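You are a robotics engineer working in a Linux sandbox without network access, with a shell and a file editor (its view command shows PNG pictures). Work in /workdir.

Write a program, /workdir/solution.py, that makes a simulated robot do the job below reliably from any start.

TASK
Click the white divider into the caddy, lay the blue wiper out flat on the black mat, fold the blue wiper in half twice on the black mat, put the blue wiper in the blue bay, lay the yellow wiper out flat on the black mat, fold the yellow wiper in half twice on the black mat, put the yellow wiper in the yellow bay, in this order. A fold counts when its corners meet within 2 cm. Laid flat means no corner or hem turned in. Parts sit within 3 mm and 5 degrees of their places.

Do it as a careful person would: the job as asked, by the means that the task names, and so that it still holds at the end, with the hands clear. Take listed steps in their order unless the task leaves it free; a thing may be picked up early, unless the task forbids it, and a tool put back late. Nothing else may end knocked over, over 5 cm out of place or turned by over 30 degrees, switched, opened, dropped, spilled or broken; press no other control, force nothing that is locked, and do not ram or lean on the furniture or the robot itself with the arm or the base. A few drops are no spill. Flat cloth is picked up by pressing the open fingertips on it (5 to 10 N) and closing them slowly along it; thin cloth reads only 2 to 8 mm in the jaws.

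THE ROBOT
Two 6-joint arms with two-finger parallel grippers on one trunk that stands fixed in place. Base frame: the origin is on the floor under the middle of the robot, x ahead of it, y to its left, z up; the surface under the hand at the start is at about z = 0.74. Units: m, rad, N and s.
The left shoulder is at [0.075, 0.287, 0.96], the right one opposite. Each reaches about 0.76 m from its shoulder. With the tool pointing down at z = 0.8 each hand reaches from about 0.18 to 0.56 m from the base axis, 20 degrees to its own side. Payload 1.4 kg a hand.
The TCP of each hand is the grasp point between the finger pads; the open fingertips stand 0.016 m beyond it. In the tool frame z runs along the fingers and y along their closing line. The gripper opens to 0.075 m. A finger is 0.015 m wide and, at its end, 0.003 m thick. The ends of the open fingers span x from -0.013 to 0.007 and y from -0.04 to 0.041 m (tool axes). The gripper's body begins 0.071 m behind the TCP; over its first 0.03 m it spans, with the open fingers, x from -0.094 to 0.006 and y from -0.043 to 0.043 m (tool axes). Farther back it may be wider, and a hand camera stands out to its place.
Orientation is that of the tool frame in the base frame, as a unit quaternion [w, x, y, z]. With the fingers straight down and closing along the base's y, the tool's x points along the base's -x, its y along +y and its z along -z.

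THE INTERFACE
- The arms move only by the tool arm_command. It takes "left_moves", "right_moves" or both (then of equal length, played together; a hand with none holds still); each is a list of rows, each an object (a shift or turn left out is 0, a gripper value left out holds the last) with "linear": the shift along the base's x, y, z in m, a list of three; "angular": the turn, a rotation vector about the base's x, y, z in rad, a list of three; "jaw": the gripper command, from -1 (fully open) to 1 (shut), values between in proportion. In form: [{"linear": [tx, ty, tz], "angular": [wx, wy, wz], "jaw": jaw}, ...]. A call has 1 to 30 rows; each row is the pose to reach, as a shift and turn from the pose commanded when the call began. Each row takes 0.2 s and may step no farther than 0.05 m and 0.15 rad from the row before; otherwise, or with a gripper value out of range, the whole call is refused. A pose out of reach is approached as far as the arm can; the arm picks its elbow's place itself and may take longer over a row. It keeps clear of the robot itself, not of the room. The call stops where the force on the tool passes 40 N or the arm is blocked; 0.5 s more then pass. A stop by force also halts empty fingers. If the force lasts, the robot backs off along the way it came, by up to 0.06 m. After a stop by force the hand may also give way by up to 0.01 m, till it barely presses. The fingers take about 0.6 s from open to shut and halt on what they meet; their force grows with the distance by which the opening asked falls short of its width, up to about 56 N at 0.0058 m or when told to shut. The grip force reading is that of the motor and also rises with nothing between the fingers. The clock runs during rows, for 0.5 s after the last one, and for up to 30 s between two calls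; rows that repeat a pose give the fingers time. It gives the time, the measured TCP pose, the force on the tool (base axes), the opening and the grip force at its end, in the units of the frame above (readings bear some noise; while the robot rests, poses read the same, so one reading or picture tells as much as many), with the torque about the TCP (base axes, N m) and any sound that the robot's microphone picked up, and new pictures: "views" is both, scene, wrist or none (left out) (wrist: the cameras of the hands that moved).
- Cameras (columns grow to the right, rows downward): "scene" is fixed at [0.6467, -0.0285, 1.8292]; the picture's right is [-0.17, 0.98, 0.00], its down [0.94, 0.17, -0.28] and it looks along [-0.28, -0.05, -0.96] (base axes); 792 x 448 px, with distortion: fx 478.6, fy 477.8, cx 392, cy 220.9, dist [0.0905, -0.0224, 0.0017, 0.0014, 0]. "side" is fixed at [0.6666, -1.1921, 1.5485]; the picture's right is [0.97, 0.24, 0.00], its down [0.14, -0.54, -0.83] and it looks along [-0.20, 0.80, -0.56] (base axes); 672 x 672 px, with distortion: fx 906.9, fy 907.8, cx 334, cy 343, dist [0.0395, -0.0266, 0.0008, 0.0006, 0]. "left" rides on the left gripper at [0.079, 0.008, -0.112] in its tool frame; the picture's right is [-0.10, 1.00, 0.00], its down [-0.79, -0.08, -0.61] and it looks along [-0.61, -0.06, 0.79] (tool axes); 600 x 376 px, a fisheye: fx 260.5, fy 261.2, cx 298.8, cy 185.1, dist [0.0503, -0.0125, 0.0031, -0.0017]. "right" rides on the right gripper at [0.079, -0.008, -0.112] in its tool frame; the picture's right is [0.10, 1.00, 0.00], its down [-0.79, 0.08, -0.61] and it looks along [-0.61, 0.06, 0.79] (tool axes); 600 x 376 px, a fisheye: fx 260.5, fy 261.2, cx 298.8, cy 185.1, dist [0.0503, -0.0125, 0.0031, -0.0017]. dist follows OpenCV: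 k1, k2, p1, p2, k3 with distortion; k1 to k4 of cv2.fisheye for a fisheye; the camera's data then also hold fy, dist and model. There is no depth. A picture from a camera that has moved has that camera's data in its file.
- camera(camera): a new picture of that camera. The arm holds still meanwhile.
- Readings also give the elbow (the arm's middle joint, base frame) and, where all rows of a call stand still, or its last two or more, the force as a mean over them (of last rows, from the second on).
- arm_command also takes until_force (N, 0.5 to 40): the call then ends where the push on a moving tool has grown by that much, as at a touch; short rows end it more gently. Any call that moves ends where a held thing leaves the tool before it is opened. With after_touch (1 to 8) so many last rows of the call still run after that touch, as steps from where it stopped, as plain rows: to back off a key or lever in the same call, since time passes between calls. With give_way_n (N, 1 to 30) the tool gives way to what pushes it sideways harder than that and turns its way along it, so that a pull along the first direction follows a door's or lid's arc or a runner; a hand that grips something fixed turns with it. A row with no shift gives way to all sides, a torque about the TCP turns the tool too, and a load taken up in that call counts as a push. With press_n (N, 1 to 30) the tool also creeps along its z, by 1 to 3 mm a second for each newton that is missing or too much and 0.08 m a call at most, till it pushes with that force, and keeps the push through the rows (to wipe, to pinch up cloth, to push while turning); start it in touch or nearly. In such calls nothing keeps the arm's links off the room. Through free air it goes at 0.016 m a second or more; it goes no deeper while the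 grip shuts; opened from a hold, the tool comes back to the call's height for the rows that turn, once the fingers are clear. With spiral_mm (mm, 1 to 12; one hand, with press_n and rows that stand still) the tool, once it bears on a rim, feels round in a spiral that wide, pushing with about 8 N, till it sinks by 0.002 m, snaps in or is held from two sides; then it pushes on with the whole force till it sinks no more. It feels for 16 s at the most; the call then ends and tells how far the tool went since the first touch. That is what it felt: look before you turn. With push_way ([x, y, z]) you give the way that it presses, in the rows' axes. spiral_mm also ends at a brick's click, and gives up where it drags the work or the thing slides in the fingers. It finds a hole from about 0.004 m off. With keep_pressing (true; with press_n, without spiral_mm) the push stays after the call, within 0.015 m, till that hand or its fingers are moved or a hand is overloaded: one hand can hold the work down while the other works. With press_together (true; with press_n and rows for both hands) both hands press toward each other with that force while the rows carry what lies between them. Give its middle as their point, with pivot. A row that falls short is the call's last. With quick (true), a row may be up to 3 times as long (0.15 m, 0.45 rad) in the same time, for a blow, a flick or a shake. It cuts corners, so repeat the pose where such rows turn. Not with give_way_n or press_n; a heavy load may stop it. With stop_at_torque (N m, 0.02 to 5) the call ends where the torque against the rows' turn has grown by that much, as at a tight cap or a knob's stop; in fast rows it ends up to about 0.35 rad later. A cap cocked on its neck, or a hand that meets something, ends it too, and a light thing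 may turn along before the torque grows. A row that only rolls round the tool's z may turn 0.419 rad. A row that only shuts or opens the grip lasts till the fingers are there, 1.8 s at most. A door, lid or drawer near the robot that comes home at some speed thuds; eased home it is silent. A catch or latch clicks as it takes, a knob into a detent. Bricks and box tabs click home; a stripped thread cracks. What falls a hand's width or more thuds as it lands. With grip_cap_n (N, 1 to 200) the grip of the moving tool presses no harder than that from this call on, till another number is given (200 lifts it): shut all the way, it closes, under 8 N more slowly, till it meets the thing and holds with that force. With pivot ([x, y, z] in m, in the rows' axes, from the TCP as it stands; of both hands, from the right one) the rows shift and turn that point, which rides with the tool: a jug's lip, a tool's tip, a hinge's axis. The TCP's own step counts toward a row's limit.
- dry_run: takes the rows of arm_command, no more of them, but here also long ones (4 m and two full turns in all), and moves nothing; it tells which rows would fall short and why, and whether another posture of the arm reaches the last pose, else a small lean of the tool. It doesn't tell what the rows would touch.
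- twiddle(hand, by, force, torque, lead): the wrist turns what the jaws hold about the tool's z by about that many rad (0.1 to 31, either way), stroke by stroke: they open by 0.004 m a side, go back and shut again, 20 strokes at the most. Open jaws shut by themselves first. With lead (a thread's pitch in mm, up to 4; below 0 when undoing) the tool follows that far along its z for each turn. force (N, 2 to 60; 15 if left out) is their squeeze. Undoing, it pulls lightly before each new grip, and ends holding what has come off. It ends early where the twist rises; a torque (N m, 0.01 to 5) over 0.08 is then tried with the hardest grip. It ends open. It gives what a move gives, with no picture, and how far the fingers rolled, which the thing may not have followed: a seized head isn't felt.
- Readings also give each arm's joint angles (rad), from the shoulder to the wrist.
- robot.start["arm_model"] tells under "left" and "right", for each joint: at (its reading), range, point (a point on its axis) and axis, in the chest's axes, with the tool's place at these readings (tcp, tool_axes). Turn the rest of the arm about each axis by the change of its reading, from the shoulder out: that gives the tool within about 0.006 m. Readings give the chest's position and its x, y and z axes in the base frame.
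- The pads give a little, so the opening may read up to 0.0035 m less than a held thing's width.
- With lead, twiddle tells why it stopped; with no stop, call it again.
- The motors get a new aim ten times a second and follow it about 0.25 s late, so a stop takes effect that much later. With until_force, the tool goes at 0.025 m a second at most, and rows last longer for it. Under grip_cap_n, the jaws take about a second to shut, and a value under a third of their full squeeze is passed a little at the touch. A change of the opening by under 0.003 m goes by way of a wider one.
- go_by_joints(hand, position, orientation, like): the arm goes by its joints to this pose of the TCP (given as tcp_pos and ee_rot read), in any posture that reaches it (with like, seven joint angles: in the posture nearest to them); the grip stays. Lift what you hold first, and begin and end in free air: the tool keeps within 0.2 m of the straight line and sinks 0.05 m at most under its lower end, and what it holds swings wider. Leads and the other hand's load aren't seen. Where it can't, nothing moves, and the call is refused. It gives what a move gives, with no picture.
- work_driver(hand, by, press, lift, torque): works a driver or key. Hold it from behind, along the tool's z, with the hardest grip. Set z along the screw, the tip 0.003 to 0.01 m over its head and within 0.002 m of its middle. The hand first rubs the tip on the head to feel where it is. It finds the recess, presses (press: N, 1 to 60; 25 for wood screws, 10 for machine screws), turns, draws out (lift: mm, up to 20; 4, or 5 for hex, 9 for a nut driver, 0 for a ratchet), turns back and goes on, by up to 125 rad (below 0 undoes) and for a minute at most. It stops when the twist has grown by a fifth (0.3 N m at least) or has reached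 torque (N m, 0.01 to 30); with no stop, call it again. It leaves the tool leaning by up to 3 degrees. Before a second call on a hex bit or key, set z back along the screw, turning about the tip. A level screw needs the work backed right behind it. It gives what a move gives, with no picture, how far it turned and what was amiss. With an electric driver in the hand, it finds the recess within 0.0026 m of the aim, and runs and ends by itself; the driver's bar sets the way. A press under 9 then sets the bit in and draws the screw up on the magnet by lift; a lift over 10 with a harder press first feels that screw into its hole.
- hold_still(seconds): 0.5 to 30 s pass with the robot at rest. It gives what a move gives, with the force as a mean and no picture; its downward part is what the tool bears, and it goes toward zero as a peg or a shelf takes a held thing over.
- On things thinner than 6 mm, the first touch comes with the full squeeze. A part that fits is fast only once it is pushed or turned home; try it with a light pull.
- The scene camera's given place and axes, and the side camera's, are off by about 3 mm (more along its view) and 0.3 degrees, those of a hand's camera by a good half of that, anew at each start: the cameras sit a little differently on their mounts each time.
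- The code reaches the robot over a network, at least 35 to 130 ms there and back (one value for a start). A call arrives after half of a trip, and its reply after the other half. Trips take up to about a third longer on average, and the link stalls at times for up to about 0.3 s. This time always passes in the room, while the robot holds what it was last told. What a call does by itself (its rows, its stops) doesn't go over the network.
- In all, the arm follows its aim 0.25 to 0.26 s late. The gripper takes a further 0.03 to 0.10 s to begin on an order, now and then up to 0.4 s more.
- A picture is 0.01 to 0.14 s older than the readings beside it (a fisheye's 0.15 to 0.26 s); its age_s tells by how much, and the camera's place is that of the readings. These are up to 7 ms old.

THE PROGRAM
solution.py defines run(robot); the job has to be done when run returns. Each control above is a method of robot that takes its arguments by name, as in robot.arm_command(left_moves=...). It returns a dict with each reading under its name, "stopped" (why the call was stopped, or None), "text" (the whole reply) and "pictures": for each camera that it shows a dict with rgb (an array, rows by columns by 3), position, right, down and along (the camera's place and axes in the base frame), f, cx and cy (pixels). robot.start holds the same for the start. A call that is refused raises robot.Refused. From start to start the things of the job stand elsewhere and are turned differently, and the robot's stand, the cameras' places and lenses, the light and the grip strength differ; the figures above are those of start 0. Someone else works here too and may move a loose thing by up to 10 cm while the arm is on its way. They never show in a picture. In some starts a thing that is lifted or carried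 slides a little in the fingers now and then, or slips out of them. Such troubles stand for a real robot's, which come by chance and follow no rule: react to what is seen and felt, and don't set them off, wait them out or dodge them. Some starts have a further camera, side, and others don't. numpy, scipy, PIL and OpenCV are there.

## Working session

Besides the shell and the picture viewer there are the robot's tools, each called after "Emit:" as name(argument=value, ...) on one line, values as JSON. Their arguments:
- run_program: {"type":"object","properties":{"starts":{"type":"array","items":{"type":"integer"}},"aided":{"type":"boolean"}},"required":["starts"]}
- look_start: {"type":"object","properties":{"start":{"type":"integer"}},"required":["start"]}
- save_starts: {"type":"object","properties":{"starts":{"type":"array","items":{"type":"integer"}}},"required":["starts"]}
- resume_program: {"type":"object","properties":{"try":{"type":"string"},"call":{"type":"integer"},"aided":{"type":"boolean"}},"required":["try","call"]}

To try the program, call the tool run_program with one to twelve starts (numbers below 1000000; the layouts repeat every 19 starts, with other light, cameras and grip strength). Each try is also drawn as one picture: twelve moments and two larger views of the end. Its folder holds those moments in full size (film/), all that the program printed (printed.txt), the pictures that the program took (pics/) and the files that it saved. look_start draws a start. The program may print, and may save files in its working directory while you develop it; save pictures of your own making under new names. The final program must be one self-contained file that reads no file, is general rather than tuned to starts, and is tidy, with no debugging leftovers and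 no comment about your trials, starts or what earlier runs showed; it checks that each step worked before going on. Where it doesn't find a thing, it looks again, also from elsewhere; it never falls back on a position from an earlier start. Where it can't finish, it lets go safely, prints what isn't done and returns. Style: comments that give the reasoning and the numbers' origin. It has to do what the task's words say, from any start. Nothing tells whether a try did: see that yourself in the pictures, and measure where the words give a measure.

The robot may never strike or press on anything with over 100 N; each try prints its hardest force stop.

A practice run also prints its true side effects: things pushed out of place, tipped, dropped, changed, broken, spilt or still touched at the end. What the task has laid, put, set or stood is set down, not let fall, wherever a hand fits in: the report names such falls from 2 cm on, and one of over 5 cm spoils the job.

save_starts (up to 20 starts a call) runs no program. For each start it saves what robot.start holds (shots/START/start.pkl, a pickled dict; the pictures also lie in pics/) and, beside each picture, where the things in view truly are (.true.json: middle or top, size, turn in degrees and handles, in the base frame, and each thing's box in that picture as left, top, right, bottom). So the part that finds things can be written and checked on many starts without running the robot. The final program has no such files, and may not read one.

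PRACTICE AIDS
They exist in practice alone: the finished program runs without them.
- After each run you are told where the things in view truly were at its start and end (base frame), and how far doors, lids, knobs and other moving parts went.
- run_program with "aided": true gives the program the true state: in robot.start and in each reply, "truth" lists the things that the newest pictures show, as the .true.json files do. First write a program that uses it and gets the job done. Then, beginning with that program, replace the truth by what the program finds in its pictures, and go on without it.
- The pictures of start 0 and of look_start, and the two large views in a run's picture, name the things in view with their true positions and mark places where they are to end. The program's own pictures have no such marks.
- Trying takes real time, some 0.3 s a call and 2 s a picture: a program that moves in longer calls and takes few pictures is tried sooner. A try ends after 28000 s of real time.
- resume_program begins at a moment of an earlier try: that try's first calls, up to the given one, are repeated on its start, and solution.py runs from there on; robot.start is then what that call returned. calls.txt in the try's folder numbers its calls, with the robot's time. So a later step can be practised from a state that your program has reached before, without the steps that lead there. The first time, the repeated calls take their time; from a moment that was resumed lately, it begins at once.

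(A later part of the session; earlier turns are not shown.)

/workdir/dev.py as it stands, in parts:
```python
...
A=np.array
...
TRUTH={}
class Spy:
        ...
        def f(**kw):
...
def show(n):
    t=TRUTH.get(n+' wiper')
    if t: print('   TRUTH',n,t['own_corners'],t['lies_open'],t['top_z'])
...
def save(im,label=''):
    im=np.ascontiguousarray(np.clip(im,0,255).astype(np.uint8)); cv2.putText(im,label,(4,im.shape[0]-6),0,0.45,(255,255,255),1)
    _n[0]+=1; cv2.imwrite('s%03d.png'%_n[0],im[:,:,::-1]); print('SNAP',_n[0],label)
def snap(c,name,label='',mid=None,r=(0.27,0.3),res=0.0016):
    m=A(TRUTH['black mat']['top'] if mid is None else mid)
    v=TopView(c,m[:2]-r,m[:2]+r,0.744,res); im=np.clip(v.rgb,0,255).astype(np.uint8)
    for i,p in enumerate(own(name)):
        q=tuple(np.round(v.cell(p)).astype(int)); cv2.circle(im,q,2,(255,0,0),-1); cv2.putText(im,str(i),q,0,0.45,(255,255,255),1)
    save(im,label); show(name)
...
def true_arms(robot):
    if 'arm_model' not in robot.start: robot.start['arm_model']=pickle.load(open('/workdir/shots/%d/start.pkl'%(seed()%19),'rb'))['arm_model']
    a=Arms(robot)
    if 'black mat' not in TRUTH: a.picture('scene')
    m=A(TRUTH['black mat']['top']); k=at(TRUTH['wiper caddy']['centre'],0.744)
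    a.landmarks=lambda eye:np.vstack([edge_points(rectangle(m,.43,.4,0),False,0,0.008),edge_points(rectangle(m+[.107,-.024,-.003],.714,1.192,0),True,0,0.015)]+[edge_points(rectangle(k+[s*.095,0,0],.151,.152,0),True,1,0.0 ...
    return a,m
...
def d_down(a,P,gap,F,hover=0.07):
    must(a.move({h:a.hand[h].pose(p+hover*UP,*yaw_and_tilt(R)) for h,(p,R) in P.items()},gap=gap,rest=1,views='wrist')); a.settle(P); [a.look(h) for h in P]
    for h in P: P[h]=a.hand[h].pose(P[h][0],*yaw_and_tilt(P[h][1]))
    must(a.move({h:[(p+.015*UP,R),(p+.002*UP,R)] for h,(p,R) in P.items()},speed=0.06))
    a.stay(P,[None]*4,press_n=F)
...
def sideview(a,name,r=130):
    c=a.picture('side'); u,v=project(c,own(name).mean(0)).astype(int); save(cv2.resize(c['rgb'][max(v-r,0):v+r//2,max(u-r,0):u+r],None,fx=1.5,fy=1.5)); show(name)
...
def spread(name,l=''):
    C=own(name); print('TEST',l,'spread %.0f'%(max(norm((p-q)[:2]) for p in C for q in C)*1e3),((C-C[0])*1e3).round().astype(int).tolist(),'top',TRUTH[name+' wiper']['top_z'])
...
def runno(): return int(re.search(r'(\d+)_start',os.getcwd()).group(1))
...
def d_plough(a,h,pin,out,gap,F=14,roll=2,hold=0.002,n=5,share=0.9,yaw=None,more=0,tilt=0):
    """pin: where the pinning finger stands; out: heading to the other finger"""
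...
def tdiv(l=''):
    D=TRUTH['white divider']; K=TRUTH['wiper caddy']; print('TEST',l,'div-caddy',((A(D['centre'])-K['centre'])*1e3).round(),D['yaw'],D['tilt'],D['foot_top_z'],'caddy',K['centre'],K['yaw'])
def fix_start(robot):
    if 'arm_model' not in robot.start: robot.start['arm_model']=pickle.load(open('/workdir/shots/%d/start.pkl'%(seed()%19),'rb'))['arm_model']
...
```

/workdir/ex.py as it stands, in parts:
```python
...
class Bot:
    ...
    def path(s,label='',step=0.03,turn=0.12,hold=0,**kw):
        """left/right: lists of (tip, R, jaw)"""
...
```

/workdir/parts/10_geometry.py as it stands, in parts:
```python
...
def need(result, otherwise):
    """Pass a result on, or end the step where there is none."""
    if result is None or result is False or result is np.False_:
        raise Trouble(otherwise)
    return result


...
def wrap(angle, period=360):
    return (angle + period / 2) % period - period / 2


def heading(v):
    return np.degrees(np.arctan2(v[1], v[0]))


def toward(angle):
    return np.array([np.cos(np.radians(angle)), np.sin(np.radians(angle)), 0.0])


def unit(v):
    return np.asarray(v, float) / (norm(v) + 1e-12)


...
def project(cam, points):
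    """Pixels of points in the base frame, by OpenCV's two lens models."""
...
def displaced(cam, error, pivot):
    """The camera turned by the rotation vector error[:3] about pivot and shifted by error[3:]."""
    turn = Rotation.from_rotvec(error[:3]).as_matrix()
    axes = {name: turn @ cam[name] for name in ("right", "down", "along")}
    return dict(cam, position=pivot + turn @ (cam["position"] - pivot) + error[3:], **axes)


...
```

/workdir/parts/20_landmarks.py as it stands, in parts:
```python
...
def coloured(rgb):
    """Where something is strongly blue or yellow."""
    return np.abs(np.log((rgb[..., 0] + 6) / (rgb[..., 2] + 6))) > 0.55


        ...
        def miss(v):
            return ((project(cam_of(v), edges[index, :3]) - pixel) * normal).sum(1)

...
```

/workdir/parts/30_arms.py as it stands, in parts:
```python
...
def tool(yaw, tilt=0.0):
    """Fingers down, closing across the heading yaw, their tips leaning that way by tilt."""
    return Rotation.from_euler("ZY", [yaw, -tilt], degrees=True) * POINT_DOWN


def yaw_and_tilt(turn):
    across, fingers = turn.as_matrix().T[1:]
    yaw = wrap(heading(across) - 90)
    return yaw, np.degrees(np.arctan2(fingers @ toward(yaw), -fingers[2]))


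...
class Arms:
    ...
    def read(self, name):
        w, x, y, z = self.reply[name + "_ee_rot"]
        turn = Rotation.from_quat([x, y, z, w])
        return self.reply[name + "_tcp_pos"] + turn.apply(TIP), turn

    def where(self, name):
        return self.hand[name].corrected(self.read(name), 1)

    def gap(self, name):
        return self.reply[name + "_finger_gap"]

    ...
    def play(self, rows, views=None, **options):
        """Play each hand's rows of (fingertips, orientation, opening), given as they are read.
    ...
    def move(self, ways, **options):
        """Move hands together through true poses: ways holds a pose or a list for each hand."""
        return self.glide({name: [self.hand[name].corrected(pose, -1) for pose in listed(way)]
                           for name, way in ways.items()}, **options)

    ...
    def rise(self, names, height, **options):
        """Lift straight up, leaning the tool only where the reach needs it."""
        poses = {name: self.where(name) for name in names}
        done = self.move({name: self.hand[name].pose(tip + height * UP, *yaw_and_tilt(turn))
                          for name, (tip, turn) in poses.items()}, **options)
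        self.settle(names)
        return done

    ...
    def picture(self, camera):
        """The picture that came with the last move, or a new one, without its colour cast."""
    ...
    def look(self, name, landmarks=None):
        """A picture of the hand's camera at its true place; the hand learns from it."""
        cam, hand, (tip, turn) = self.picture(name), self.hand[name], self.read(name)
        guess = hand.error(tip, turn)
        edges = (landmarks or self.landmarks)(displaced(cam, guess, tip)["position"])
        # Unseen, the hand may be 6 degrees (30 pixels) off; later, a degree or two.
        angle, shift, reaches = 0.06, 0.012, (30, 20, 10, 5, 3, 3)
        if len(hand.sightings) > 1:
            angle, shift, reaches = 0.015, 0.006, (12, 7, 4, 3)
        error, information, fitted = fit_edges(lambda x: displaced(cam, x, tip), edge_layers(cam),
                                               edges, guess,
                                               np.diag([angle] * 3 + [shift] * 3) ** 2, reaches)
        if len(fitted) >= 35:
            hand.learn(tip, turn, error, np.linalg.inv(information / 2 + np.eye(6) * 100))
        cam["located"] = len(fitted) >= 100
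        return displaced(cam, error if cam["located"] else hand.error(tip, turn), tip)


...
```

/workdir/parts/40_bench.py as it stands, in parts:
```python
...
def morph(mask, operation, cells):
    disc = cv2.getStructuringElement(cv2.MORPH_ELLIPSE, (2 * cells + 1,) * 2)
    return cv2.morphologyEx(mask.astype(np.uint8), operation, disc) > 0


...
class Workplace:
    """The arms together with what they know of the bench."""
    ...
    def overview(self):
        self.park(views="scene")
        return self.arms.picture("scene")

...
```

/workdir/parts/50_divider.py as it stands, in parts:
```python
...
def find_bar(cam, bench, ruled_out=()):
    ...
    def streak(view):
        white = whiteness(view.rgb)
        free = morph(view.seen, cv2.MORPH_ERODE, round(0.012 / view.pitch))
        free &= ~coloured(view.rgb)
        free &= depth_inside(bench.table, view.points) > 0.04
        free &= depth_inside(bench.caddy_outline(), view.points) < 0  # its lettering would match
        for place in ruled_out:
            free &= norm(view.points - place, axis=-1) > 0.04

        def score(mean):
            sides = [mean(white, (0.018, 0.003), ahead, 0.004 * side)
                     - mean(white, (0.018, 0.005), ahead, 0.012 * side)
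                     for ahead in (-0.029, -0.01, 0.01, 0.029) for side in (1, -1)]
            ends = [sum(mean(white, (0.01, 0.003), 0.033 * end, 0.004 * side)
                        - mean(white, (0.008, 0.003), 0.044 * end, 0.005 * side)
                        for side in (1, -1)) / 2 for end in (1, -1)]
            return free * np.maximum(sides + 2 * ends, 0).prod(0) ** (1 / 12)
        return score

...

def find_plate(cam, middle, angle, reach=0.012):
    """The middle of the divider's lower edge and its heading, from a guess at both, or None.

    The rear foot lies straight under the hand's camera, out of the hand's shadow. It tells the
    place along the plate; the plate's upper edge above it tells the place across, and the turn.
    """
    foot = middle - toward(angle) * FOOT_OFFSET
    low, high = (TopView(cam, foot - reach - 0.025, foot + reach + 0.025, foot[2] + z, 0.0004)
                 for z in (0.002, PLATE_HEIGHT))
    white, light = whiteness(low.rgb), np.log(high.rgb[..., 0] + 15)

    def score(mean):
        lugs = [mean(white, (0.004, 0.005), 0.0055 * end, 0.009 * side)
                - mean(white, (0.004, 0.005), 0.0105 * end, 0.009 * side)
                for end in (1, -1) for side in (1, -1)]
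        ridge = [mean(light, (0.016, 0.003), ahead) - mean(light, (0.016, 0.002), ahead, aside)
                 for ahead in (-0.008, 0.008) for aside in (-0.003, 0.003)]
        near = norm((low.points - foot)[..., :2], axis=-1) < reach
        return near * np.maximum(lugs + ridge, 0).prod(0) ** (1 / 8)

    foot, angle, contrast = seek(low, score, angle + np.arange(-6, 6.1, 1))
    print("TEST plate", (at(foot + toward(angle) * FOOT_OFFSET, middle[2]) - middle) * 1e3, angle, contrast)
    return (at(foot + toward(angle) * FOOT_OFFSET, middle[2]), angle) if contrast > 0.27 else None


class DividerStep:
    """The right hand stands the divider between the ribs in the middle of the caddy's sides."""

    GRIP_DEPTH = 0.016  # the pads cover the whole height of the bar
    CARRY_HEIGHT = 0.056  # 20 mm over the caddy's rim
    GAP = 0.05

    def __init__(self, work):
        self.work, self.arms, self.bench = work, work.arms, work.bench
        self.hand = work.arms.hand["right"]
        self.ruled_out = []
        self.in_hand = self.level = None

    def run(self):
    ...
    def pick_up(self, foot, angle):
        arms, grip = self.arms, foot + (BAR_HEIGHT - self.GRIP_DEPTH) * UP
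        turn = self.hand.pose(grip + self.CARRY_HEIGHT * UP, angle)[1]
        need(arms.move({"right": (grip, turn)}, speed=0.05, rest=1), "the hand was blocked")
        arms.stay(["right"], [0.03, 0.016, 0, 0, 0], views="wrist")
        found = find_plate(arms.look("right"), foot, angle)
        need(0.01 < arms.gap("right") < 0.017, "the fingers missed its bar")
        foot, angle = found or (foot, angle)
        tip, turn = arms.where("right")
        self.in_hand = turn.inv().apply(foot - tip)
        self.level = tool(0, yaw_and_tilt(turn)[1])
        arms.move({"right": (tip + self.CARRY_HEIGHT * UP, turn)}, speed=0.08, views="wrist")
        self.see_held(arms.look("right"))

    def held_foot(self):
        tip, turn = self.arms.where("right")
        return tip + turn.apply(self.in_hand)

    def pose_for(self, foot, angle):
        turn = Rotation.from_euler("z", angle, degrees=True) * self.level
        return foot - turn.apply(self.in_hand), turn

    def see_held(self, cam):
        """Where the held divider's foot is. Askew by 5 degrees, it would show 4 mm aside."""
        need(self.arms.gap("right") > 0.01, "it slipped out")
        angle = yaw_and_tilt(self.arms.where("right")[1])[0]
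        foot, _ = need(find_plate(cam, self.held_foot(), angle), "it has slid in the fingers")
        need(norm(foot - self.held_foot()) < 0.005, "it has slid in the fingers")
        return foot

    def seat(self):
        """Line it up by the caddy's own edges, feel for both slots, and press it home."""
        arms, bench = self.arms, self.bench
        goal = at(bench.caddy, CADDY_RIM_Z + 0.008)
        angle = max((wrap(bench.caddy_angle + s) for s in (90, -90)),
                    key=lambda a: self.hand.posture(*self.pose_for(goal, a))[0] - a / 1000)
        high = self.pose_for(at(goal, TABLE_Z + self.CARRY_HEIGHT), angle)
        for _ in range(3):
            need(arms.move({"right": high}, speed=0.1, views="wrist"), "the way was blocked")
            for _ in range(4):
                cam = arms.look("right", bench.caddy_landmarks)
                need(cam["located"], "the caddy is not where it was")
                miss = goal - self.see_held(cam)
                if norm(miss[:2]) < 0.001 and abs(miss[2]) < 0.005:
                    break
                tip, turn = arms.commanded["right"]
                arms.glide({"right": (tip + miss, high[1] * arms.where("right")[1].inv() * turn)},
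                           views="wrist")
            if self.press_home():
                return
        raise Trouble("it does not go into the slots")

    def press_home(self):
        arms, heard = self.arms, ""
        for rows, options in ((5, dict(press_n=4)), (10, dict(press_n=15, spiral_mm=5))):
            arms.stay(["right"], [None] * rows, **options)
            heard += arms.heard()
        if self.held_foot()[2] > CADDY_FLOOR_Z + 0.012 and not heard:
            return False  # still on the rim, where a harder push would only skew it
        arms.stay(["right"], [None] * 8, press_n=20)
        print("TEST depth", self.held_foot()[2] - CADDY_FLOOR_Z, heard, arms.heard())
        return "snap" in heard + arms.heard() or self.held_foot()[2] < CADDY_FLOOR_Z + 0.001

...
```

Emit:
run_program(starts=[29,31,32,33,34,35,36,37], aided=true)

```text
start 29: the program ran to its end; ended at 92 s after 28 calls; force stops 0; side effects: none; picture: runs/055_start29/film.png
truly, at the start (base frame, m): white divider middle [0.292, -0.375, 0.771], turned -179.0 degrees; blue wiper middle [0.279, 0.178, 0.761], its own corners [[0.22, 0.261, 0.741], [0.244, 0.174, 0.741], [0.274, 0.081, 0.741], [0.348, 0.257, 0.743]], 31% lying open; black mat top [0.42, -0.14, 0.743], turned -90.0 degrees; blue bay top [0.306, -0.51, 0.744], turned -90.0 degrees; yellow wiper middle [0.552, 0.156, 0.757], its own corners [[0.547, 0.228, 0.741], [0.605, 0.148, 0.741], [0.592, 0.043, 0.744], [0.429, 0.215, 0.741]], 36% lying open; yellow bay top [0.494, -0.51, 0.744], turned -90.0 degrees; wiper caddy middle [0.4, -0.51, 0.758], turned -90.0 degrees
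truly, at the end (base frame, m): white divider middle [0.4, -0.51, 0.775], turned 90.0 degrees; blue wiper middle [0.279, 0.178, 0.761], its own corners [[0.22, 0.261, 0.741], [0.244, 0.174, 0.741], [0.274, 0.081, 0.741], [0.348, 0.257, 0.743]], 31% lying open; black mat top [0.42, -0.14, 0.743], turned -90.0 degrees; blue bay top [0.306, -0.51, 0.744], turned -90.0 degrees; yellow wiper middle [0.552, 0.156, 0.757], its own corners [[0.547, 0.228, 0.741], [0.605, 0.148, 0.741], [0.592, 0.043, 0.744], [0.429, 0.215, 0.741]], 36% lying open; yellow bay top [0.494, -0.51, 0.744], turned -90.0 degrees; wiper caddy middle [0.4, -0.51, 0.758], turned -90.0 degrees; folded blue t-shirt middle [0.402, 0.751, 0.769], turned -89.0 degrees; folded blue t-shirt middle [0.41, 0.742, 0.749], turned -91.0 degrees

start 31: the program ran to its end; ended at 85 s after 26 calls; force stops 0; side effects: none; picture: runs/055_start31/film.png
truly, at the start (base frame, m): white divider middle [0.416, -0.331, 0.771], turned -1.0 degrees; blue wiper middle [0.315, 0.232, 0.76], its own corners [[0.25, 0.313, 0.741], [0.281, 0.217, 0.741], [0.328, 0.131, 0.741], [0.38, 0.312, 0.743]], 30% lying open; black mat top [0.47, -0.09, 0.743], turned -90.0 degrees; blue bay top [0.356, -0.46, 0.744], turned -90.0 degrees; yellow wiper middle [0.609, 0.187, 0.757], its own corners [[0.594, 0.265, 0.741], [0.663, 0.197, 0.741], [0.684, 0.088, 0.747], [0.467, 0.2, 0.741]], 38% lying open; yellow bay top [0.544, -0.46, 0.744], turned -90.0 degrees; wiper caddy middle [0.45, -0.46, 0.758], turned -90.0 degrees
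truly, at the end (base frame, m): white divider middle [0.45, -0.46, 0.775], turned -90.0 degrees; blue wiper middle [0.315, 0.232, 0.76], its own corners [[0.25, 0.313, 0.741], [0.281, 0.217, 0.741], [0.328, 0.131, 0.741], [0.38, 0.312, 0.743]], 30% lying open; black mat top [0.47, -0.09, 0.743], turned -90.0 degrees; blue bay top [0.356, -0.46, 0.744], turned -90.0 degrees; yellow wiper middle [0.609, 0.187, 0.757], its own corners [[0.594, 0.265, 0.741], [0.663, 0.197, 0.741], [0.684, 0.088, 0.747], [0.467, 0.2, 0.741]], 38% lying open; yellow bay top [0.544, -0.46, 0.744], turned -90.0 degrees; wiper caddy middle [0.45, -0.46, 0.758], turned -90.0 degrees; folded blue t-shirt middle [0.452, 0.801, 0.769], turned -89.0 degrees; folded blue t-shirt middle [0.46, 0.792, 0.749], turned -91.0 degrees

start 32: the program ran to its end; ended at 55 s after 17 calls; force stops 0; side effects: none; picture: runs/055_start32/film.png
truly, at the start (base frame, m): white divider middle [0.445, -0.379, 0.771], turned -2.0 degrees; blue wiper middle [0.338, 0.187, 0.762], its own corners [[0.276, 0.274, 0.741], [0.312, 0.191, 0.741], [0.335, 0.076, 0.744], [0.413, 0.261, 0.743]], 30% lying open; black mat top [0.47, -0.14, 0.743], turned -90.0 degrees; blue bay top [0.356, -0.51, 0.744], turned -90.0 degrees; yellow wiper middle [0.592, 0.119, 0.759], its own corners [[0.548, 0.188, 0.741], [0.638, 0.135, 0.741], [0.677, 0.041, 0.744], [0.482, 0.132, 0.741]], 33% lying open; yellow bay top [0.544, -0.51, 0.744], turned -90.0 degrees; wiper caddy middle [0.45, -0.51, 0.758], turned -90.0 degrees
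truly, at the end (base frame, m): white divider middle [0.45, -0.51, 0.775], turned -90.0 degrees; blue wiper middle [0.338, 0.187, 0.762], its own corners [[0.276, 0.274, 0.741], [0.312, 0.191, 0.741], [0.335, 0.076, 0.744], [0.413, 0.261, 0.743]], 30% lying open; black mat top [0.47, -0.14, 0.743], turned -90.0 degrees; blue bay top [0.356, -0.51, 0.744], turned -90.0 degrees; yellow wiper middle [0.592, 0.119, 0.759], its own corners [[0.548, 0.188, 0.741], [0.638, 0.135, 0.741], [0.677, 0.041, 0.744], [0.482, 0.132, 0.741]], 33% lying open; yellow bay top [0.544, -0.51, 0.744], turned -90.0 degrees; wiper caddy middle [0.45, -0.51, 0.758], turned -90.0 degrees; folded blue t-shirt middle [0.452, 0.751, 0.769], turned -89.0 degrees; folded blue t-shirt middle [0.46, 0.742, 0.749], turned -91.0 degrees

start 33: the program ran to its end; ended at 57 s after 17 calls; force stops 0; side effects: none; picture: runs/055_start33/film.png
truly, at the start (base frame, m): white divider middle [0.412, -0.226, 0.771], turned 3.0 degrees; blue wiper middle [0.345, 0.321, 0.76], its own corners [[0.291, 0.409, 0.741], [0.311, 0.308, 0.741], [0.344, 0.225, 0.741], [0.411, 0.392, 0.743]], 31% lying open; black mat top [0.47, 0.01, 0.743], turned -90.0 degrees; blue bay top [0.356, -0.36, 0.744], turned -90.0 degrees; yellow wiper middle [0.646, 0.305, 0.756], its own corners [[0.602, 0.373, 0.741], [0.701, 0.328, 0.741], [0.721, 0.206, 0.741], [0.52, 0.295, 0.741]], 36% lying open; yellow bay top [0.544, -0.36, 0.744], turned -90.0 degrees; wiper caddy middle [0.45, -0.36, 0.758], turned -90.0 degrees
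truly, at the end (base frame, m): white divider middle [0.45, -0.36, 0.775], turned -90.0 degrees; blue wiper middle [0.345, 0.321, 0.76], its own corners [[0.291, 0.409, 0.741], [0.311, 0.308, 0.741], [0.344, 0.225, 0.741], [0.411, 0.392, 0.743]], 31% lying open; black mat top [0.47, 0.01, 0.743], turned -90.0 degrees; blue bay top [0.356, -0.36, 0.744], turned -90.0 degrees; yellow wiper middle [0.646, 0.305, 0.756], its own corners [[0.602, 0.373, 0.741], [0.701, 0.328, 0.741], [0.721, 0.206, 0.741], [0.52, 0.295, 0.741]], 36% lying open; yellow bay top [0.544, -0.36, 0.744], turned -90.0 degrees; wiper caddy middle [0.45, -0.36, 0.758], turned -90.0 degrees

start 34: the program ran to its end; ended at 186 s after 37 calls; force stops 0; side effects: none; picture: runs/055_start34/film.png
truly, at the start (base frame, m): white divider middle [0.467, -0.18, 0.771], turned 1.0 degrees; blue wiper middle [0.324, 0.369, 0.762], its own corners [[0.258, 0.447, 0.741], [0.296, 0.369, 0.741], [0.311, 0.278, 0.741], [0.401, 0.44, 0.743]], 28% lying open; black mat top [0.47, 0.06, 0.743], turned -90.0 degrees; blue bay top [0.356, -0.31, 0.744], turned -90.0 degrees; yellow wiper middle [0.583, 0.338, 0.759], its own corners [[0.56, 0.401, 0.741], [0.643, 0.337, 0.741], [0.662, 0.262, 0.744], [0.449, 0.335, 0.741]], 33% lying open; yellow bay top [0.544, -0.31, 0.744], turned -90.0 degrees; wiper caddy middle [0.45, -0.31, 0.758], turned -90.0 degrees
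truly, at the end (base frame, m): white divider middle [0.386, -0.263, 0.768], turned -68.0 degrees; blue wiper middle [0.324, 0.369, 0.762], its own corners [[0.258, 0.447, 0.741], [0.296, 0.369, 0.741], [0.311, 0.278, 0.741], [0.401, 0.44, 0.743]], 28% lying open; black mat top [0.47, 0.06, 0.743], turned -90.0 degrees; blue bay top [0.356, -0.31, 0.744], turned -90.0 degrees; yellow wiper middle [0.583, 0.338, 0.759], its own corners [[0.56, 0.401, 0.741], [0.643, 0.337, 0.741], [0.662, 0.262, 0.744], [0.449, 0.335, 0.741]], 33% lying open; yellow bay top [0.544, -0.31, 0.744], turned -90.0 degrees
EXC

start 35: the program ran to its end; ended at 76 s after 25 calls; force stops 0; side effects: none; picture: runs/055_start35/film.png
truly, at the start (base frame, m): white divider middle [0.431, -0.219, 0.771], turned 173.0 degrees; blue wiper middle [0.395, 0.321, 0.76], its own corners [[0.341, 0.409, 0.741], [0.361, 0.308, 0.741], [0.394, 0.225, 0.741], [0.461, 0.392, 0.743]], 31% lying open; black mat top [0.52, 0.01, 0.743], turned -90.0 degrees; blue bay top [0.406, -0.36, 0.744], turned -90.0 degrees; yellow wiper middle [0.65, 0.353, 0.756], its own corners [[0.616, 0.405, 0.741], [0.701, 0.343, 0.741], [0.724, 0.242, 0.741], [0.527, 0.358, 0.741]], 36% lying open; yellow bay top [0.594, -0.36, 0.744], turned -90.0 degrees; wiper caddy middle [0.5, -0.36, 0.758], turned -90.0 degrees
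truly, at the end (base frame, m): white divider middle [0.5, -0.36, 0.775], turned 90.0 degrees; blue wiper middle [0.395, 0.321, 0.76], its own corners [[0.341, 0.409, 0.741], [0.361, 0.308, 0.741], [0.394, 0.225, 0.741], [0.461, 0.392, 0.743]], 31% lying open; black mat top [0.52, 0.01, 0.743], turned -90.0 degrees; blue bay top [0.406, -0.36, 0.744], turned -90.0 degrees; yellow wiper middle [0.65, 0.353, 0.756], its own corners [[0.616, 0.405, 0.741], [0.701, 0.343, 0.741], [0.724, 0.242, 0.741], [0.527, 0.358, 0.741]], 36% lying open; yellow bay top [0.594, -0.36, 0.744], turned -90.0 degrees; wiper caddy middle [0.5, -0.36, 0.758], turned -90.0 degrees

start 36: the program ran to its end; ended at 51 s after 16 calls; force stops 0; side effects: none; picture: runs/055_start36/film.png
truly, at the start (base frame, m): white divider middle [0.452, -0.275, 0.771], turned -2.0 degrees; blue wiper middle [0.337, 0.274, 0.761], its own corners [[0.282, 0.363, 0.744], [0.301, 0.276, 0.741], [0.338, 0.164, 0.741], [0.394, 0.344, 0.741]], 28% lying open; black mat top [0.47, -0.04, 0.743], turned -90.0 degrees; blue bay top [0.356, -0.41, 0.744], turned -90.0 degrees; yellow wiper middle [0.576, 0.238, 0.759], its own corners [[0.556, 0.306, 0.741], [0.645, 0.237, 0.741], [0.648, 0.158, 0.747], [0.471, 0.238, 0.743]], 32% lying open; yellow bay top [0.544, -0.41, 0.744], turned -90.0 degrees; wiper caddy middle [0.45, -0.41, 0.758], turned -90.0 degrees
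truly, at the end (base frame, m): white divider middle [0.45, -0.41, 0.775], turned -90.0 degrees; blue wiper middle [0.337, 0.274, 0.761], its own corners [[0.282, 0.363, 0.744], [0.301, 0.276, 0.741], [0.338, 0.164, 0.741], [0.394, 0.344, 0.741]], 28% lying open; black mat top [0.47, -0.04, 0.743], turned -90.0 degrees; blue bay top [0.356, -0.41, 0.744], turned -90.0 degrees; yellow wiper middle [0.576, 0.238, 0.759], its own corners [[0.556, 0.306, 0.741], [0.645, 0.237, 0.741], [0.648, 0.158, 0.747], [0.471, 0.238, 0.743]], 32% lying open; yellow bay top [0.544, -0.41, 0.744], turned -90.0 degrees; wiper caddy middle [0.45, -0.41, 0.758], turned -90.0 degrees

start 37: the program ran to its end; ended at 60 s after 19 calls; force stops 0; side effects: none; picture: runs/055_start37/film.png
truly, at the start (base frame, m): white divider middle [0.493, -0.229, 0.771], turned 6.0 degrees; blue wiper middle [0.366, 0.348, 0.76], its own corners [[0.303, 0.423, 0.741], [0.339, 0.343, 0.741], [0.39, 0.238, 0.741], [0.406, 0.426, 0.742]], 29% lying open; black mat top [0.52, 0.01, 0.743], turned -90.0 degrees; blue bay top [0.406, -0.36, 0.744], turned -90.0 degrees; yellow wiper middle [0.626, 0.246, 0.76], its own corners [[0.622, 0.319, 0.741], [0.69, 0.246, 0.743], [0.684, 0.135, 0.746], [0.54, 0.278, 0.741]], 32% lying open; yellow bay top [0.594, -0.36, 0.744], turned -90.0 degrees
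truly, at the end (base frame, m): white divider middle [0.5, -0.36, 0.775], turned -90.0 degrees; blue wiper middle [0.366, 0.348, 0.76], its own corners [[0.303, 0.423, 0.741], [0.339, 0.343, 0.741], [0.39, 0.238, 0.741], [0.406, 0.426, 0.742]], 29% lying open; black mat top [0.52, 0.01, 0.743], turned -90.0 degrees; blue bay top [0.406, -0.36, 0.744], turned -90.0 degrees; yellow wiper middle [0.626, 0.246, 0.76], its own corners [[0.622, 0.319, 0.741], [0.69, 0.246, 0.743], [0.684, 0.135, 0.746], [0.54, 0.278, 0.741]], 32% lying open; yellow bay top [0.594, -0.36, 0.744], turned -90.0 degrees; wiper caddy middle [0.5, -0.36, 0.758], turned -90.0 degrees
```

```bash
cd /workdir; for d in runs/055*; do echo $d; grep -E 'TEST (held|END|depth)|Divider|Err|line|since|left the' $d/log.txt | cut -c1-105| sed 's/div-caddy//; s/caddy.*//'; done
```

```text
runs/055_start29
TEST held  [-107.  136.   68.] -179.0 0 [0.795, 0.857] 
Divider: it has slid in the fingers; starting over.
TEST held  [-56. 341.  70.] 180.0 1 [0.797, 0.859] 
TEST held  [ 0. -2. 67.] 90.0 1 [0.793, 0.856] 
TEST held  [ 0.  1. 57.] 90.0 0 [0.784, 0.847] 
      >> the right tool went since the first touch: [-0.0002, -0.001, -0.0007]
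TEST depth -0.0016909479697906349  snap 
TEST END  [ 0.  0. 17.] 90.0 0 [0.744, 0.806] 
runs/055_start31
      >> stopped in row 7 (right hand): the held thing left the tool; the commanded pose is now the measu
TEST held  [-33. 127.  13.] -1.0 0 [0.74, 0.802] 
Divider: it slipped out; starting over.
TEST held  [-34. 127.  67.] -2.0 1 [0.794, 0.856] 
TEST held  [ 0. -2. 67.] -90.0 1 [0.794, 0.856] 
TEST held  [-1.  0. 58.] -90.0 1 [0.785, 0.847] 
TEST held  [ 0.  1. 56.] -90.0 0 [0.783, 0.846] 
      >> the right tool went since the first touch: [0.0002, -0.0005, -0.0009]
TEST depth -0.0027335349921050467  snap 
TEST END  [ 0.  0. 17.] -90.0 0 [0.744, 0.806] 
runs/055_start32
TEST held  [ -5. 129.  65.] -1.0 0 [0.792, 0.855] 
TEST held  [ 2. -1. 69.] -90.0 1 [0.795, 0.858] 
TEST held  [ 0.  1. 57.] -91.0 1 [0.783, 0.846] 
TEST held  [ 1.  0. 57.] -90.0 1 [0.783, 0.847] 
      >> the right tool went since the first touch: [-0.0004, -0.0009, -0.0009]
TEST depth -0.0037474502194274617  snap 
TEST END  [ 0.  0. 17.] -90.0 0 [0.744, 0.806] 
runs/055_start33
TEST held  [-37. 133.  66.] 3.0 0 [0.793, 0.856] 
TEST held  [-2. -4. 68.] -90.0 0 [0.794, 0.857] 
TEST held  [-1. -1. 58.] -90.0 0 [0.785, 0.848] 
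TEST held  [ 2.  0. 57.] -90.0 1 [0.784, 0.846] 
      >> the right tool went since the first touch: [-0.0005, -0.0003, -0.0303]
TEST depth -0.002002536742123029  snap 
TEST END  [ 0.  0. 17.] -90.0 0 [0.744, 0.806] 
runs/055_start34
TEST held  [ 18. 128.  56.] 1.0 1 [0.782, 0.847] 
TEST held  [ 2.  0. 60.] -90.0 1 [0.786, 0.85] 
TEST held  [ 3.  0. 50.] -90.0 1 [0.776, 0.84] 
      >> the right tool went since the first touch: [-0.0007, -0.0055, -0.0169]
TEST held  [ 1.  3. 57.] -90.0 7 [0.773, 0.857] 
Divider: it has slid in the fingers; starting over.
      >> stopped in row 10 (right hand): the held thing left the tool; the commanded pose is now the meas
Divider: out of reach; starting over.
Divider: it is not there; starting over.
Divider: out of reach; starting over.
Divider: out of reach; starting over.
Divider: it is not there; starting over.
  File "/workdir/dev.py", line 36, in g
  File "solution.py", line 7, in run
  File "/workdir/parts/50_divider.py", line 91, in run
runs/055_start35
TEST held  [-68. 142.  66.] 174.0 0 [0.793, 0.856] 
TEST held  [ 0.  0. 68.] 91.0 0 [0.795, 0.858] 
TEST held  [ 0. -1. 57.] 90.0 0 [0.783, 0.846] 
TEST held  [ 5.  0. 60.] 90.0 0 [0.786, 0.849] 
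TEST held  [ 3.  1. 57.] 90.0 0 [0.784, 0.846] 
      >> the right tool went since the first touch: [-0.001, -0.0054, -0.0141]
TEST held  [ 2.  0. 65.] 90.0 0 [0.792, 0.855] 
TEST held  [ 0.  1. 58.] 90.0 0 [0.784, 0.848] 
TEST held  [ 4.  0. 59.] 90.0 1 [0.786, 0.849] 
TEST held  [ 3.  1. 57.] 90.0 1 [0.783, 0.848] 
      >> the right tool went since the first touch: [-0.0005, 0.0006, -0.028]
TEST depth -0.0037741737181954393  snap 
TEST END  [ 0.  0. 17.] 90.0 0 [0.744, 0.806] 
runs/055_start36
TEST held  [  2. 134.  64.] -2.0 0 [0.791, 0.853] 
TEST held  [-5.  2. 64.] -90.0 1 [0.79, 0.854] 
TEST held  [ 1. -1. 53.] -90.0 0 [0.78, 0.843] 
      >> the right tool went since the first touch: [-0.0003, 0.0006, -0.0008]
TEST depth 0.0031227835690028627  snap 
TEST END  [ 0.  0. 17.] -90.0 0 [0.744, 0.806] 
runs/055_start37
TEST held  [ -6. 131.  66.] 6.0 0 [0.793, 0.855] 
TEST held  [-6.  5. 68.] -90.0 1 [0.794, 0.857] 
TEST held  [ 1.  2. 57.] -90.0 1 [0.783, 0.847] 
TEST held  [ 3. -1. 54.] -90.0 1 [0.781, 0.844] 
TEST held  [ 1. -1. 54.] -91.0 1 [0.78, 0.843] 
      >> the right tool went since the first touch: [-0.0006, -0.0003, -0.0009]
TEST depth -0.0008946150379868234  snap 
TEST END  [ 0.  0. 17.] -90.0 0 [0.744, 0.806] 
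```

```bash
cd /workdir; sed -n 3,42p runs/055_start34/log.txt | cut -c1-150; echo; grep -E 'look|plate|held' runs/055_start35/log.txt | sed -n 5,21p | cut -c1-120; grep -E 'plate' runs/055_start29/log.txt | head -5
```

```text
#5 locate/travel/glide t24(+20.5) | r [0.4593, -0.18, 0.867] F[-3.17, -0.86, -0.25] gap 50.0 g0
   look r [-1.6 -1.8 -1.6] [-3.9  2.2  3.4] change [-1.6 -1.8 -1.6] [-3.9  2.2  3.4] sd 0.4
TEST plate [0.2251 0.8404 0.    ] 0.9999999999999964 0.4303058385848999
#6 locate/travel/glide t28(+3.0) | r [0.4639, -0.1845, 0.8283] F[0.02, 0.26, 0.0] gap 50.0 g0
   look r [-1.8 -1.6 -1.5] [-3.7  2.2  3.4] change [-0.1  0.   0.1] [-0.2 -0.1 -0.1] sd 0.3
TEST plate [ 0.2 -0.2  0. ] 0.9999999999999964 0.4326847791671753
#7 pick_up/glide t30(+2.2) | r [0.4652, -0.1839, 0.7981] F[0.1, 0.6, -0.4] gap 50.0 g0
#8 pick_up/stay t32(+2.2) | r [0.4654, -0.1832, 0.7966] F[-0.4, 0.13, 0.19] gap 13.2 g55
   look r [-1.8 -1.8 -1.5] [-3.6  1.7  3.4] change [-0.  -0.2 -0. ] [-0.2 -0.6 -0.2] sd 0.4
TEST plate [-0.2 -1.8  0. ] 0.9999999999999964 0.4414137601852417
#9 pick_up/glide t34(+2.6) | r [0.4665, -0.184, 0.8493] F[-0.22, 0.39, -1.61] gap 13.0 g55
   look r [-1.8 -1.7 -1.5] [-3.9  2.4  2.7] change [0.  0.1 0. ] [-0.1  0.6 -0.5] sd 0.4
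TEST held div-caddy [ 18. 128.  56.] 1.0 1 [0.782, 0.847] caddy [0.45, -0.31, 0.758] -90.0
TEST plate [-0.6 -0.6  0. ] 1.3548857009568849 0.34197553992271423
#10 seat/glide t39(+4.5) | r [0.4514, -0.308, 0.8525] F[2.99, -0.49, -1.03] gap 13.0 g55
   look r [-1.7 -0.6 -1.6] [-3.2 -1.5  4.2] change [ 0.5  0.3 -0.1] [ 0.5 -1.3  2.7] sd 0.4
TEST held div-caddy [ 2.  0. 60.] -90.0 1 [0.786, 0.85] caddy [0.45, -0.31, 0.758] -90.0
TEST plate [0.8401 1.0013 0.    ] -90.57744378558154 0.40868067741394043
#11 seat/glide t41(+2.1) | r [0.4514, -0.3078, 0.8421] F[0.21, -0.05, 0.95] gap 13.0 g55
   look r [-1.6 -0.6 -1.6] [-2.8 -1.4  5.2] change [ 0. -0. -0.] [0.3 0.1 1. ] sd 0.3
TEST held div-caddy [ 3.  0. 50.] -90.0 1 [0.776, 0.84] caddy [0.45, -0.31, 0.758] -90.0
TEST plate [0.0401 1.0073 0.    ] -90.93536954468476 0.45464691519737244
#12 seat/press_home/stay t43(+2.2) | r [0.4514, -0.3062, 0.8409] F[-1.62, -0.92, 3.83] gap 13.0 g55
#13 seat/press_home/stay t49(+5.6) | r [0.4508, -0.3106, 0.8245] F[-0.63, -2.87, 9.53] gap 13.0 g55
      >> the right tool went since the first touch: [-0.0007, -0.0055, -0.0169]
      >> stopped in row 10 (right hand): it sank and bears again, or is held from two sides; the commanded pose is now the measured one
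#14 seat/glide t50(+1.5) | r [0.4501, -0.3072, 0.8482] F[-0.03, -0.23, -1.63] gap 13.0 g55
   look r [-1.6 -0.6 -1.8] [-3.  -2.6  4.5] change [ 0.   0.  -0.1] [-0.1 -1.2 -0.7] sd 0.4
TEST held div-caddy [ 1.  3. 57.] -90.0 7 [0.773, 0.857] caddy [0.45, -0.31, 0.758] -90.0
TEST plate [0.8401 7.8083 0.    ] -90.99373109007995 0.3912283182144165
Divider: it has slid in the fingers; starting over.
#15 put_aside/rise/glide t52(+1.8) | r [0.4501, -0.3082, 0.8734] F[-0.3, 0.5, -1.6] gap 13.0 g55
#16 put_aside/glide t55(+2.5) | r [0.4219, -0.1797, 0.8767] F[2.6, 0.3, -0.6] gap 0.0 g43
      >> stopped in row 10 (right hand): the held thing left the tool; the commanded pose is now the measured one
#17 put_aside/stay t58(+3.6) | r [0.4225, -0.1803, 0.846] F[-0.22, 0.11, 1.2] gap 0.0 g42
#18 put_aside/let_go t60(+1.9) | r [0.4228, -0.1807, 0.8473] F[-0.15, -0.02, -0.62] gap 40.1 g0
#19 ut_aside/let_go/rise/glide t62(+1.8) | r [0.4242, -0.1808, 0.8897] F[1.02, 0.19, -0.84] gap 40.1 g0
#20 overview/park/travel/glide t67(+4.6) | r [0.1149, -0.5665, 0.9427] F[-0.86, 1.38, -0.56] gap 40.1 g0
TEST bar [0.615 0.255 0.801] -55.0 0.34397318959236145
#22 locate/travel/glide t81(+14.0) | r [0.4978, 0.0442, 0.8828] F[3.8, 3.2, 0.9] gap 49.9 g0

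   look r [-1.6 -0.4 -2. ] [ 5.1 -4.6  2.8] change [ 0.   0.1 -0. ] [ 0.3 -0.2 -0.2] sd 0.5
TEST plate [0.6 0.6 0. ] -7.000000000000007 0.47230231761932373
   look r [-1.5 -0.5 -1.9] [ 4.9 -6.   2.3] change [ 0.  -0.   0.1] [ 0.2 -1.4 -0.6] sd 0.5
TEST held div-caddy [-68. 142.  66.] 174.0 0 [0.793, 0.856] caddy [0.5, -0.36, 0.758] -90.0
TEST plate [0.2 0.2 0. ] -6.3334517090852955 0.3769930899143219
   look r [-1.1  0.3 -1.9] [ 2.7 -6.8  1.3] change [0.4 0.2 0. ] [ 0.1  0.2 -0.7] sd 0.4
TEST held div-caddy [ 0.  0. 68.] 91.0 0 [0.795, 0.858] caddy [0.5, -0.36, 0.758] -90.0
TEST plate [-1.1599 -1.3981  0.    ] -90.61089613283242 0.3396558165550232
   look r [-1.   0.3 -2. ] [ 2.5 -7.7  1.2] change [ 0.1  0.  -0.1] [-0.3 -0.8 -0.1] sd 0.3
TEST held div-caddy [ 0. -1. 57.] 90.0 0 [0.783, 0.846] caddy [0.5, -0.36, 0.758] -90.0
TEST plate [-2.1192 -1.3542  0.    ] -92.36678389845045 0.3414645493030548
   look r [-1.   0.3 -2.1] [ 2.3 -8.5  1.5] change [-0.  -0.1 -0.1] [-0.2 -0.9  0.3] sd 0.3
TEST held div-caddy [ 5.  0. 60.] 90.0 0 [0.786, 0.849] caddy [0.5, -0.36, 0.758] -90.0
TEST plate [-2.1191 -0.9513  0.    ] -92.45407540477966 0.34667471051216125
   look r [-1.   0.3 -2.1] [ 2.3 -8.3  1.2] change [ 0.   0.1 -0. ] [-0.1  0.2 -0.3] sd 0.3
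TEST held div-caddy [ 3.  1. 57.] 90.0 0 [0.784, 0.846] caddy [0.5, -0.36, 0.758] -90.0
TEST plate [-2.1191 -1.3502  0.    ] -92.48626543633897 0.3458210229873657
TEST plate [-0.2 -0.6  0. ] 1.0 0.4732796251773834
TEST plate [-0.2  0.2  0. ] 1.0 0.5091708898544312
TEST plate [0.2 0.6 0. ] 1.0 0.5127416253089905
TEST plate [-0.2 -0.2  0. ] 0.9026100116990392 0.24785195291042328
TEST plate [-0.1749  0.4404  0.    ] 1.0000000000000036 0.7492550611495972
```

```bash
cd /workdir; python3 - <<'E'
p='parts/30_arms.py'; s=open(p).read()
s=s.replace('''        return displaced(cam, error if cam["located"] else hand.error(tip, turn), tip)''','''        if not cam["located"]:
            error = hand.error(tip, turn)
        cam["hand"] = tip + error[3:], Rotation.from_rotvec(error[:3]) * turn
        return displaced(cam, error, tip)''')
open(p,'w').write(s)
p='parts/50_divider.py'; s=open(p).read()
s=s.replace("GRIP_DEPTH = 0.016  # the pads cover the whole height of the bar","GRIP_DEPTH = 0.028  # the pads still cover the 16 mm bar after it has slid by a centimetre").replace("GAP = 0.05","GAP = 0.036")
s=s.replace("def find_plate(cam, middle, angle, reach=0.012):","def find_plate(cam, middle, angle, reach=0.012, least=0.27):").replace("if contrast > 0.27 else","if contrast > least else")
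s=s.replace('''        found = find_plate(arms.look("right"), foot, angle)
        need(0.01 < arms.gap("right") < 0.017, "the fingers missed its bar")
        foot, angle = found or (foot, angle)
        tip, turn = arms.where("right")
''','''        need(0.01 < arms.gap("right") < 0.017, "the fingers missed its bar")
        cam = arms.look("right")
        foot, angle = find_plate(cam, foot, angle) or (foot, angle)
        tip, turn = cam["hand"]
''').replace("[0.03, 0.016, 0, 0, 0]","[0.025, 0.016, 0, 0, 0]")
a=s.index("    def held_foot"); b=s.index("    def pose_for")
s=s[:a]+'''    def held_foot(self, pose=None):
        tip, turn = pose or self.arms.where("right")
        return tip + turn.apply(self.in_hand)

'''+s[b:]
a=s.index('        angle = yaw_and_tilt(self.arms.where("right")[1])[0]\n        foot, _'); b=s.index("    def seat")
s=s[:a]+'''        held, angle = self.held_foot(cam["hand"]), yaw_and_tilt(cam["hand"][1])[0]
        foot, _ = need(find_plate(cam, held, angle, least=0.15), "it has slid in the fingers")
        slid = (foot - held) @ toward(angle)  # the pads leave it no play across
        need(abs(slid) < 0.005, "it has slid in the fingers")
        return held + slid * toward(angle)

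'''+s[b:]
s=s.replace("CADDY_RIM_Z + 0.008)","CADDY_RIM_Z + 0.014)").replace('high[1] * arms.where("right")[1].inv() * turn','high[1] * cam["hand"][1].inv() * turn').replace("((5, dict(press_n=4))","((7, dict(press_n=4))")
s=s.replace("    for _ in range(4):\n                cam = arms.look","    for looks_left in range(5, -1, -1):\n                cam = arms.look").replace("if norm(miss[:2]) < 0.001 and abs(miss[2]) < 0.005:","if norm(miss[:2]) < 0.001 or not looks_left:")
s=s.replace("        free &= ~coloured(view.rgb)\n","        free &= ~morph(coloured(view.rgb), cv2.MORPH_DILATE, round(0.006 / view.pitch))\n")
open(p,'w').write(s)
E
cat > solution.py <<'E'
import sys; sys.path.insert(0,'/workdir')
from dev import *
@guard
def run(robot):
    fix_start(robot); w=Workplace(robot); S=DividerStep(w); f=S.see_held
    def g(c): tdiv('held'); return f(c)
    S.see_held=g; S.run(); tdiv('END'); c=w.overview(); snap(c,'blue'); sideview(w.arms,'blue'); spread('blue')
E
```

```text
(no output)
```

Emit:
resume_program(try="049_start2", call=90, aided=true)

```text
start 2: the program ran to its end; ended at 301 s after 20 calls; force stops 0; side effects: none; picture: runs/056_start2/film.png
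truly, at the start (base frame, m): white divider middle [0.424, -0.333, 0.771], turned 2.0 degrees; blue wiper middle [0.321, 0.248, 0.762], its own corners [[0.276, 0.338, 0.741], [0.282, 0.236, 0.741], [0.331, 0.142, 0.741], [0.39, 0.315, 0.743]], 30% lying open; black mat top [0.47, -0.09, 0.743], turned -90.0 degrees; blue bay top [0.356, -0.46, 0.744], turned -90.0 degrees; yellow wiper middle [0.576, 0.195, 0.758], its own corners [[0.566, 0.26, 0.741], [0.625, 0.181, 0.741], [0.621, 0.081, 0.744], [0.458, 0.233, 0.741]], 33% lying open; yellow bay top [0.544, -0.46, 0.744], turned -90.0 degrees; wiper caddy middle [0.45, -0.46, 0.758], turned -90.0 degrees
truly, at the end (base frame, m): white divider middle [0.45, -0.46, 0.775], turned -90.0 degrees; blue wiper middle [0.446, -0.061, 0.748], its own corners [[0.507, -0.127, 0.744], [0.502, -0.137, 0.749], [0.517, -0.132, 0.75], [0.503, -0.129, 0.746]], 27% lying open; black mat top [0.47, -0.09, 0.743], turned -90.0 degrees; blue bay top [0.356, -0.46, 0.744], turned -90.0 degrees; yellow wiper middle [0.576, 0.195, 0.758], its own corners [[0.566, 0.26, 0.741], [0.625, 0.181, 0.741], [0.621, 0.081, 0.744], [0.458, 0.233, 0.741]], 33% lying open; yellow bay top [0.544, -0.46, 0.744], turned -90.0 degrees; wiper caddy middle [0.45, -0.46, 0.758], turned -90.0 degrees; folded blue t-shirt middle [0.452, 0.801, 0.769], turned -89.0 degrees; folded blue t-shirt middle [0.46, 0.792, 0.749], turned -91.0 degrees
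```

```bash
/workdir/lg 056 300 'TEST (held|END|depth| spread)|Divider|Err|line|TRUTH'
```

```text
15:15:39
TEST held div-caddy [-26. 123.  65.] 1.0 1 [0.792, 0.855] caddy [0.45, -0.46, 0.758] -90.0
TEST held div-caddy [-3. -1. 65.] -90.0 0 [0.791, 0.854] caddy [0.45, -0.46, 0.758] -90.0
TEST held div-caddy [ 2. -1. 63.] -90.0 0 [0.789, 0.852] caddy [0.45, -0.46, 0.758] -90.0
TEST held div-caddy [ 1.  1. 60.] -90.0 0 [0.786, 0.85] caddy [0.45, -0.46, 0.758] -90.0
TEST held div-caddy [ 2.  1. 61.] -90.0 1 [0.787, 0.851] caddy [0.45, -0.46, 0.758] -90.0
TEST depth -0.0006999115979555715  snap 
TEST END div-caddy [ 0.  0. 17.] -90.0 0 [0.744, 0.806] caddy [0.45, -0.46, 0.758] -90.0
   TRUTH blue [[0.507, -0.127, 0.744], [0.502, -0.137, 0.749], [0.517, -0.132, 0.75], [0.503, -0.129, 0.746]] 0.27 0.767
   TRUTH blue [[0.507, -0.127, 0.744], [0.502, -0.137, 0.749], [0.517, -0.132, 0.75], [0.503, -0.129, 0.746]] 0.27 0.767
TEST  spread 16 [[0, 0, 0], [-5, -10, 5], [10, -5, 6], [-4, -2, 2]] top 0.767
110 300.8 s camera
```

View /workdir/tmp/a.png

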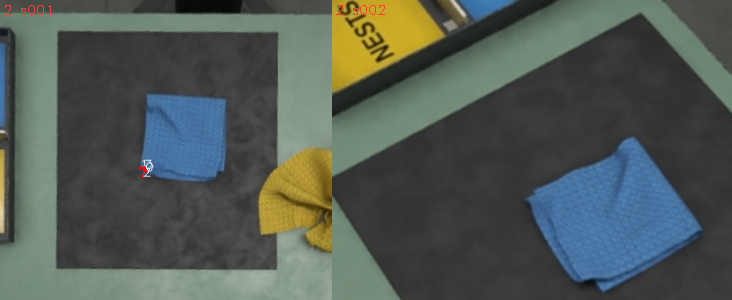

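```bash
cd /workdir; cat >> dev.py <<'E'
def sideat(a,p,r=110,k=1.5,l=''):
    c=a.picture('side'); u,v=project(c,p).astype(int); save(cv2.resize(c['rgb'][max(v-r,0):v+r*3//4,max(u-r,0):u+r],None,fx=k,fy=k),l)
def d_tow(a,name,bay,pin,yaw,zc=0.812,tilt=0):
    h='right'; W=[(at(pin,0.76),tool(yaw,tilt))]; tail=pin-toward(yaw-90)*0.08; p=pin.copy(); stage=at(bay,0)+[0,0.17,0]
    while p[1]>bay[1]+0.13:
        p=p+unit([np.clip((bay[0]-p[0])*12,-1,1),-1,0])*0.02; d=unit(at(p-tail,0)); tail=p-d*0.08
        W.append((at(p,np.interp(p[1]-bay[1],[0.13,0.2],[zc,0.76])),tool(wrap(heading(d)+90),tilt)))
    for k in range(2):
        if a.move({h:W},speed=0.07,views='wrist'): break
    spread(name,'at wall'); sideat(a,p)
    R=tool(0,tilt); a.move({h:(at(bay,zc)+[0,0.03,0],R)},speed=0.06,views='wrist'); a.look(h); spread(name,'over'); sideat(a,bay+[0,0.05,0])
    a.move({h:[(at(bay,0.78)+[0,-0.03,0],R),(at(bay,0.757)+[0,-0.055,0],R)]},speed=0.05,views='wrist'); spread(name,'down'); sideat(a,bay)
    a.play({h:[(a.commanded[h][0],a.commanded[h][1],g) for g in(0.02,0.03,0.04,0.04)]}); spread(name,'open')
    a.rise([h],0.08,speed=0.06,views='wrist'); spread(name,'free'); save(a.picture(h)['rgb'][:260,100:500]); sideat(a,bay); show(name)
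E
cat > solution.py <<'E'
import sys; sys.path.insert(0,'/workdir')
from dev import *
@guard
def run(robot):
    a,m=true_arms(robot); name='blue'; h='right'; bay=A(TRUTH['blue bay']['top']); c=A([0.445,-0.06,0.752])
    if runno()==57:
        P={h:(c,tool(-45))}; d_down(a,P,0.07,3); z=a.where(h)[0][2]
        a.move({h:(at(c+[-0.03,-0.05,0],z),tool(45))},speed=0.04,press_n=3); a.rise([h],0.07,views='wrist'); spread(name,'turned'); sideat(a,c); show(name)
        pin=at(TRUTH['blue wiper']['centre'],0.745)+[0,-0.07+0.03,0]; yaw=d_plough(a,h,pin,-90,0.045,F=8,hold=0.008,yaw=0)
    else:
        pin=at(c,0.745)+[-0.07+0.03,0,0]; yaw=d_plough(a,h,pin,180,0.045,F=8,hold=0.008,yaw=-90)
    spread(name,'gripped'); d_tow(a,name,bay,pin,yaw)
E
```

```text
(no output)
```

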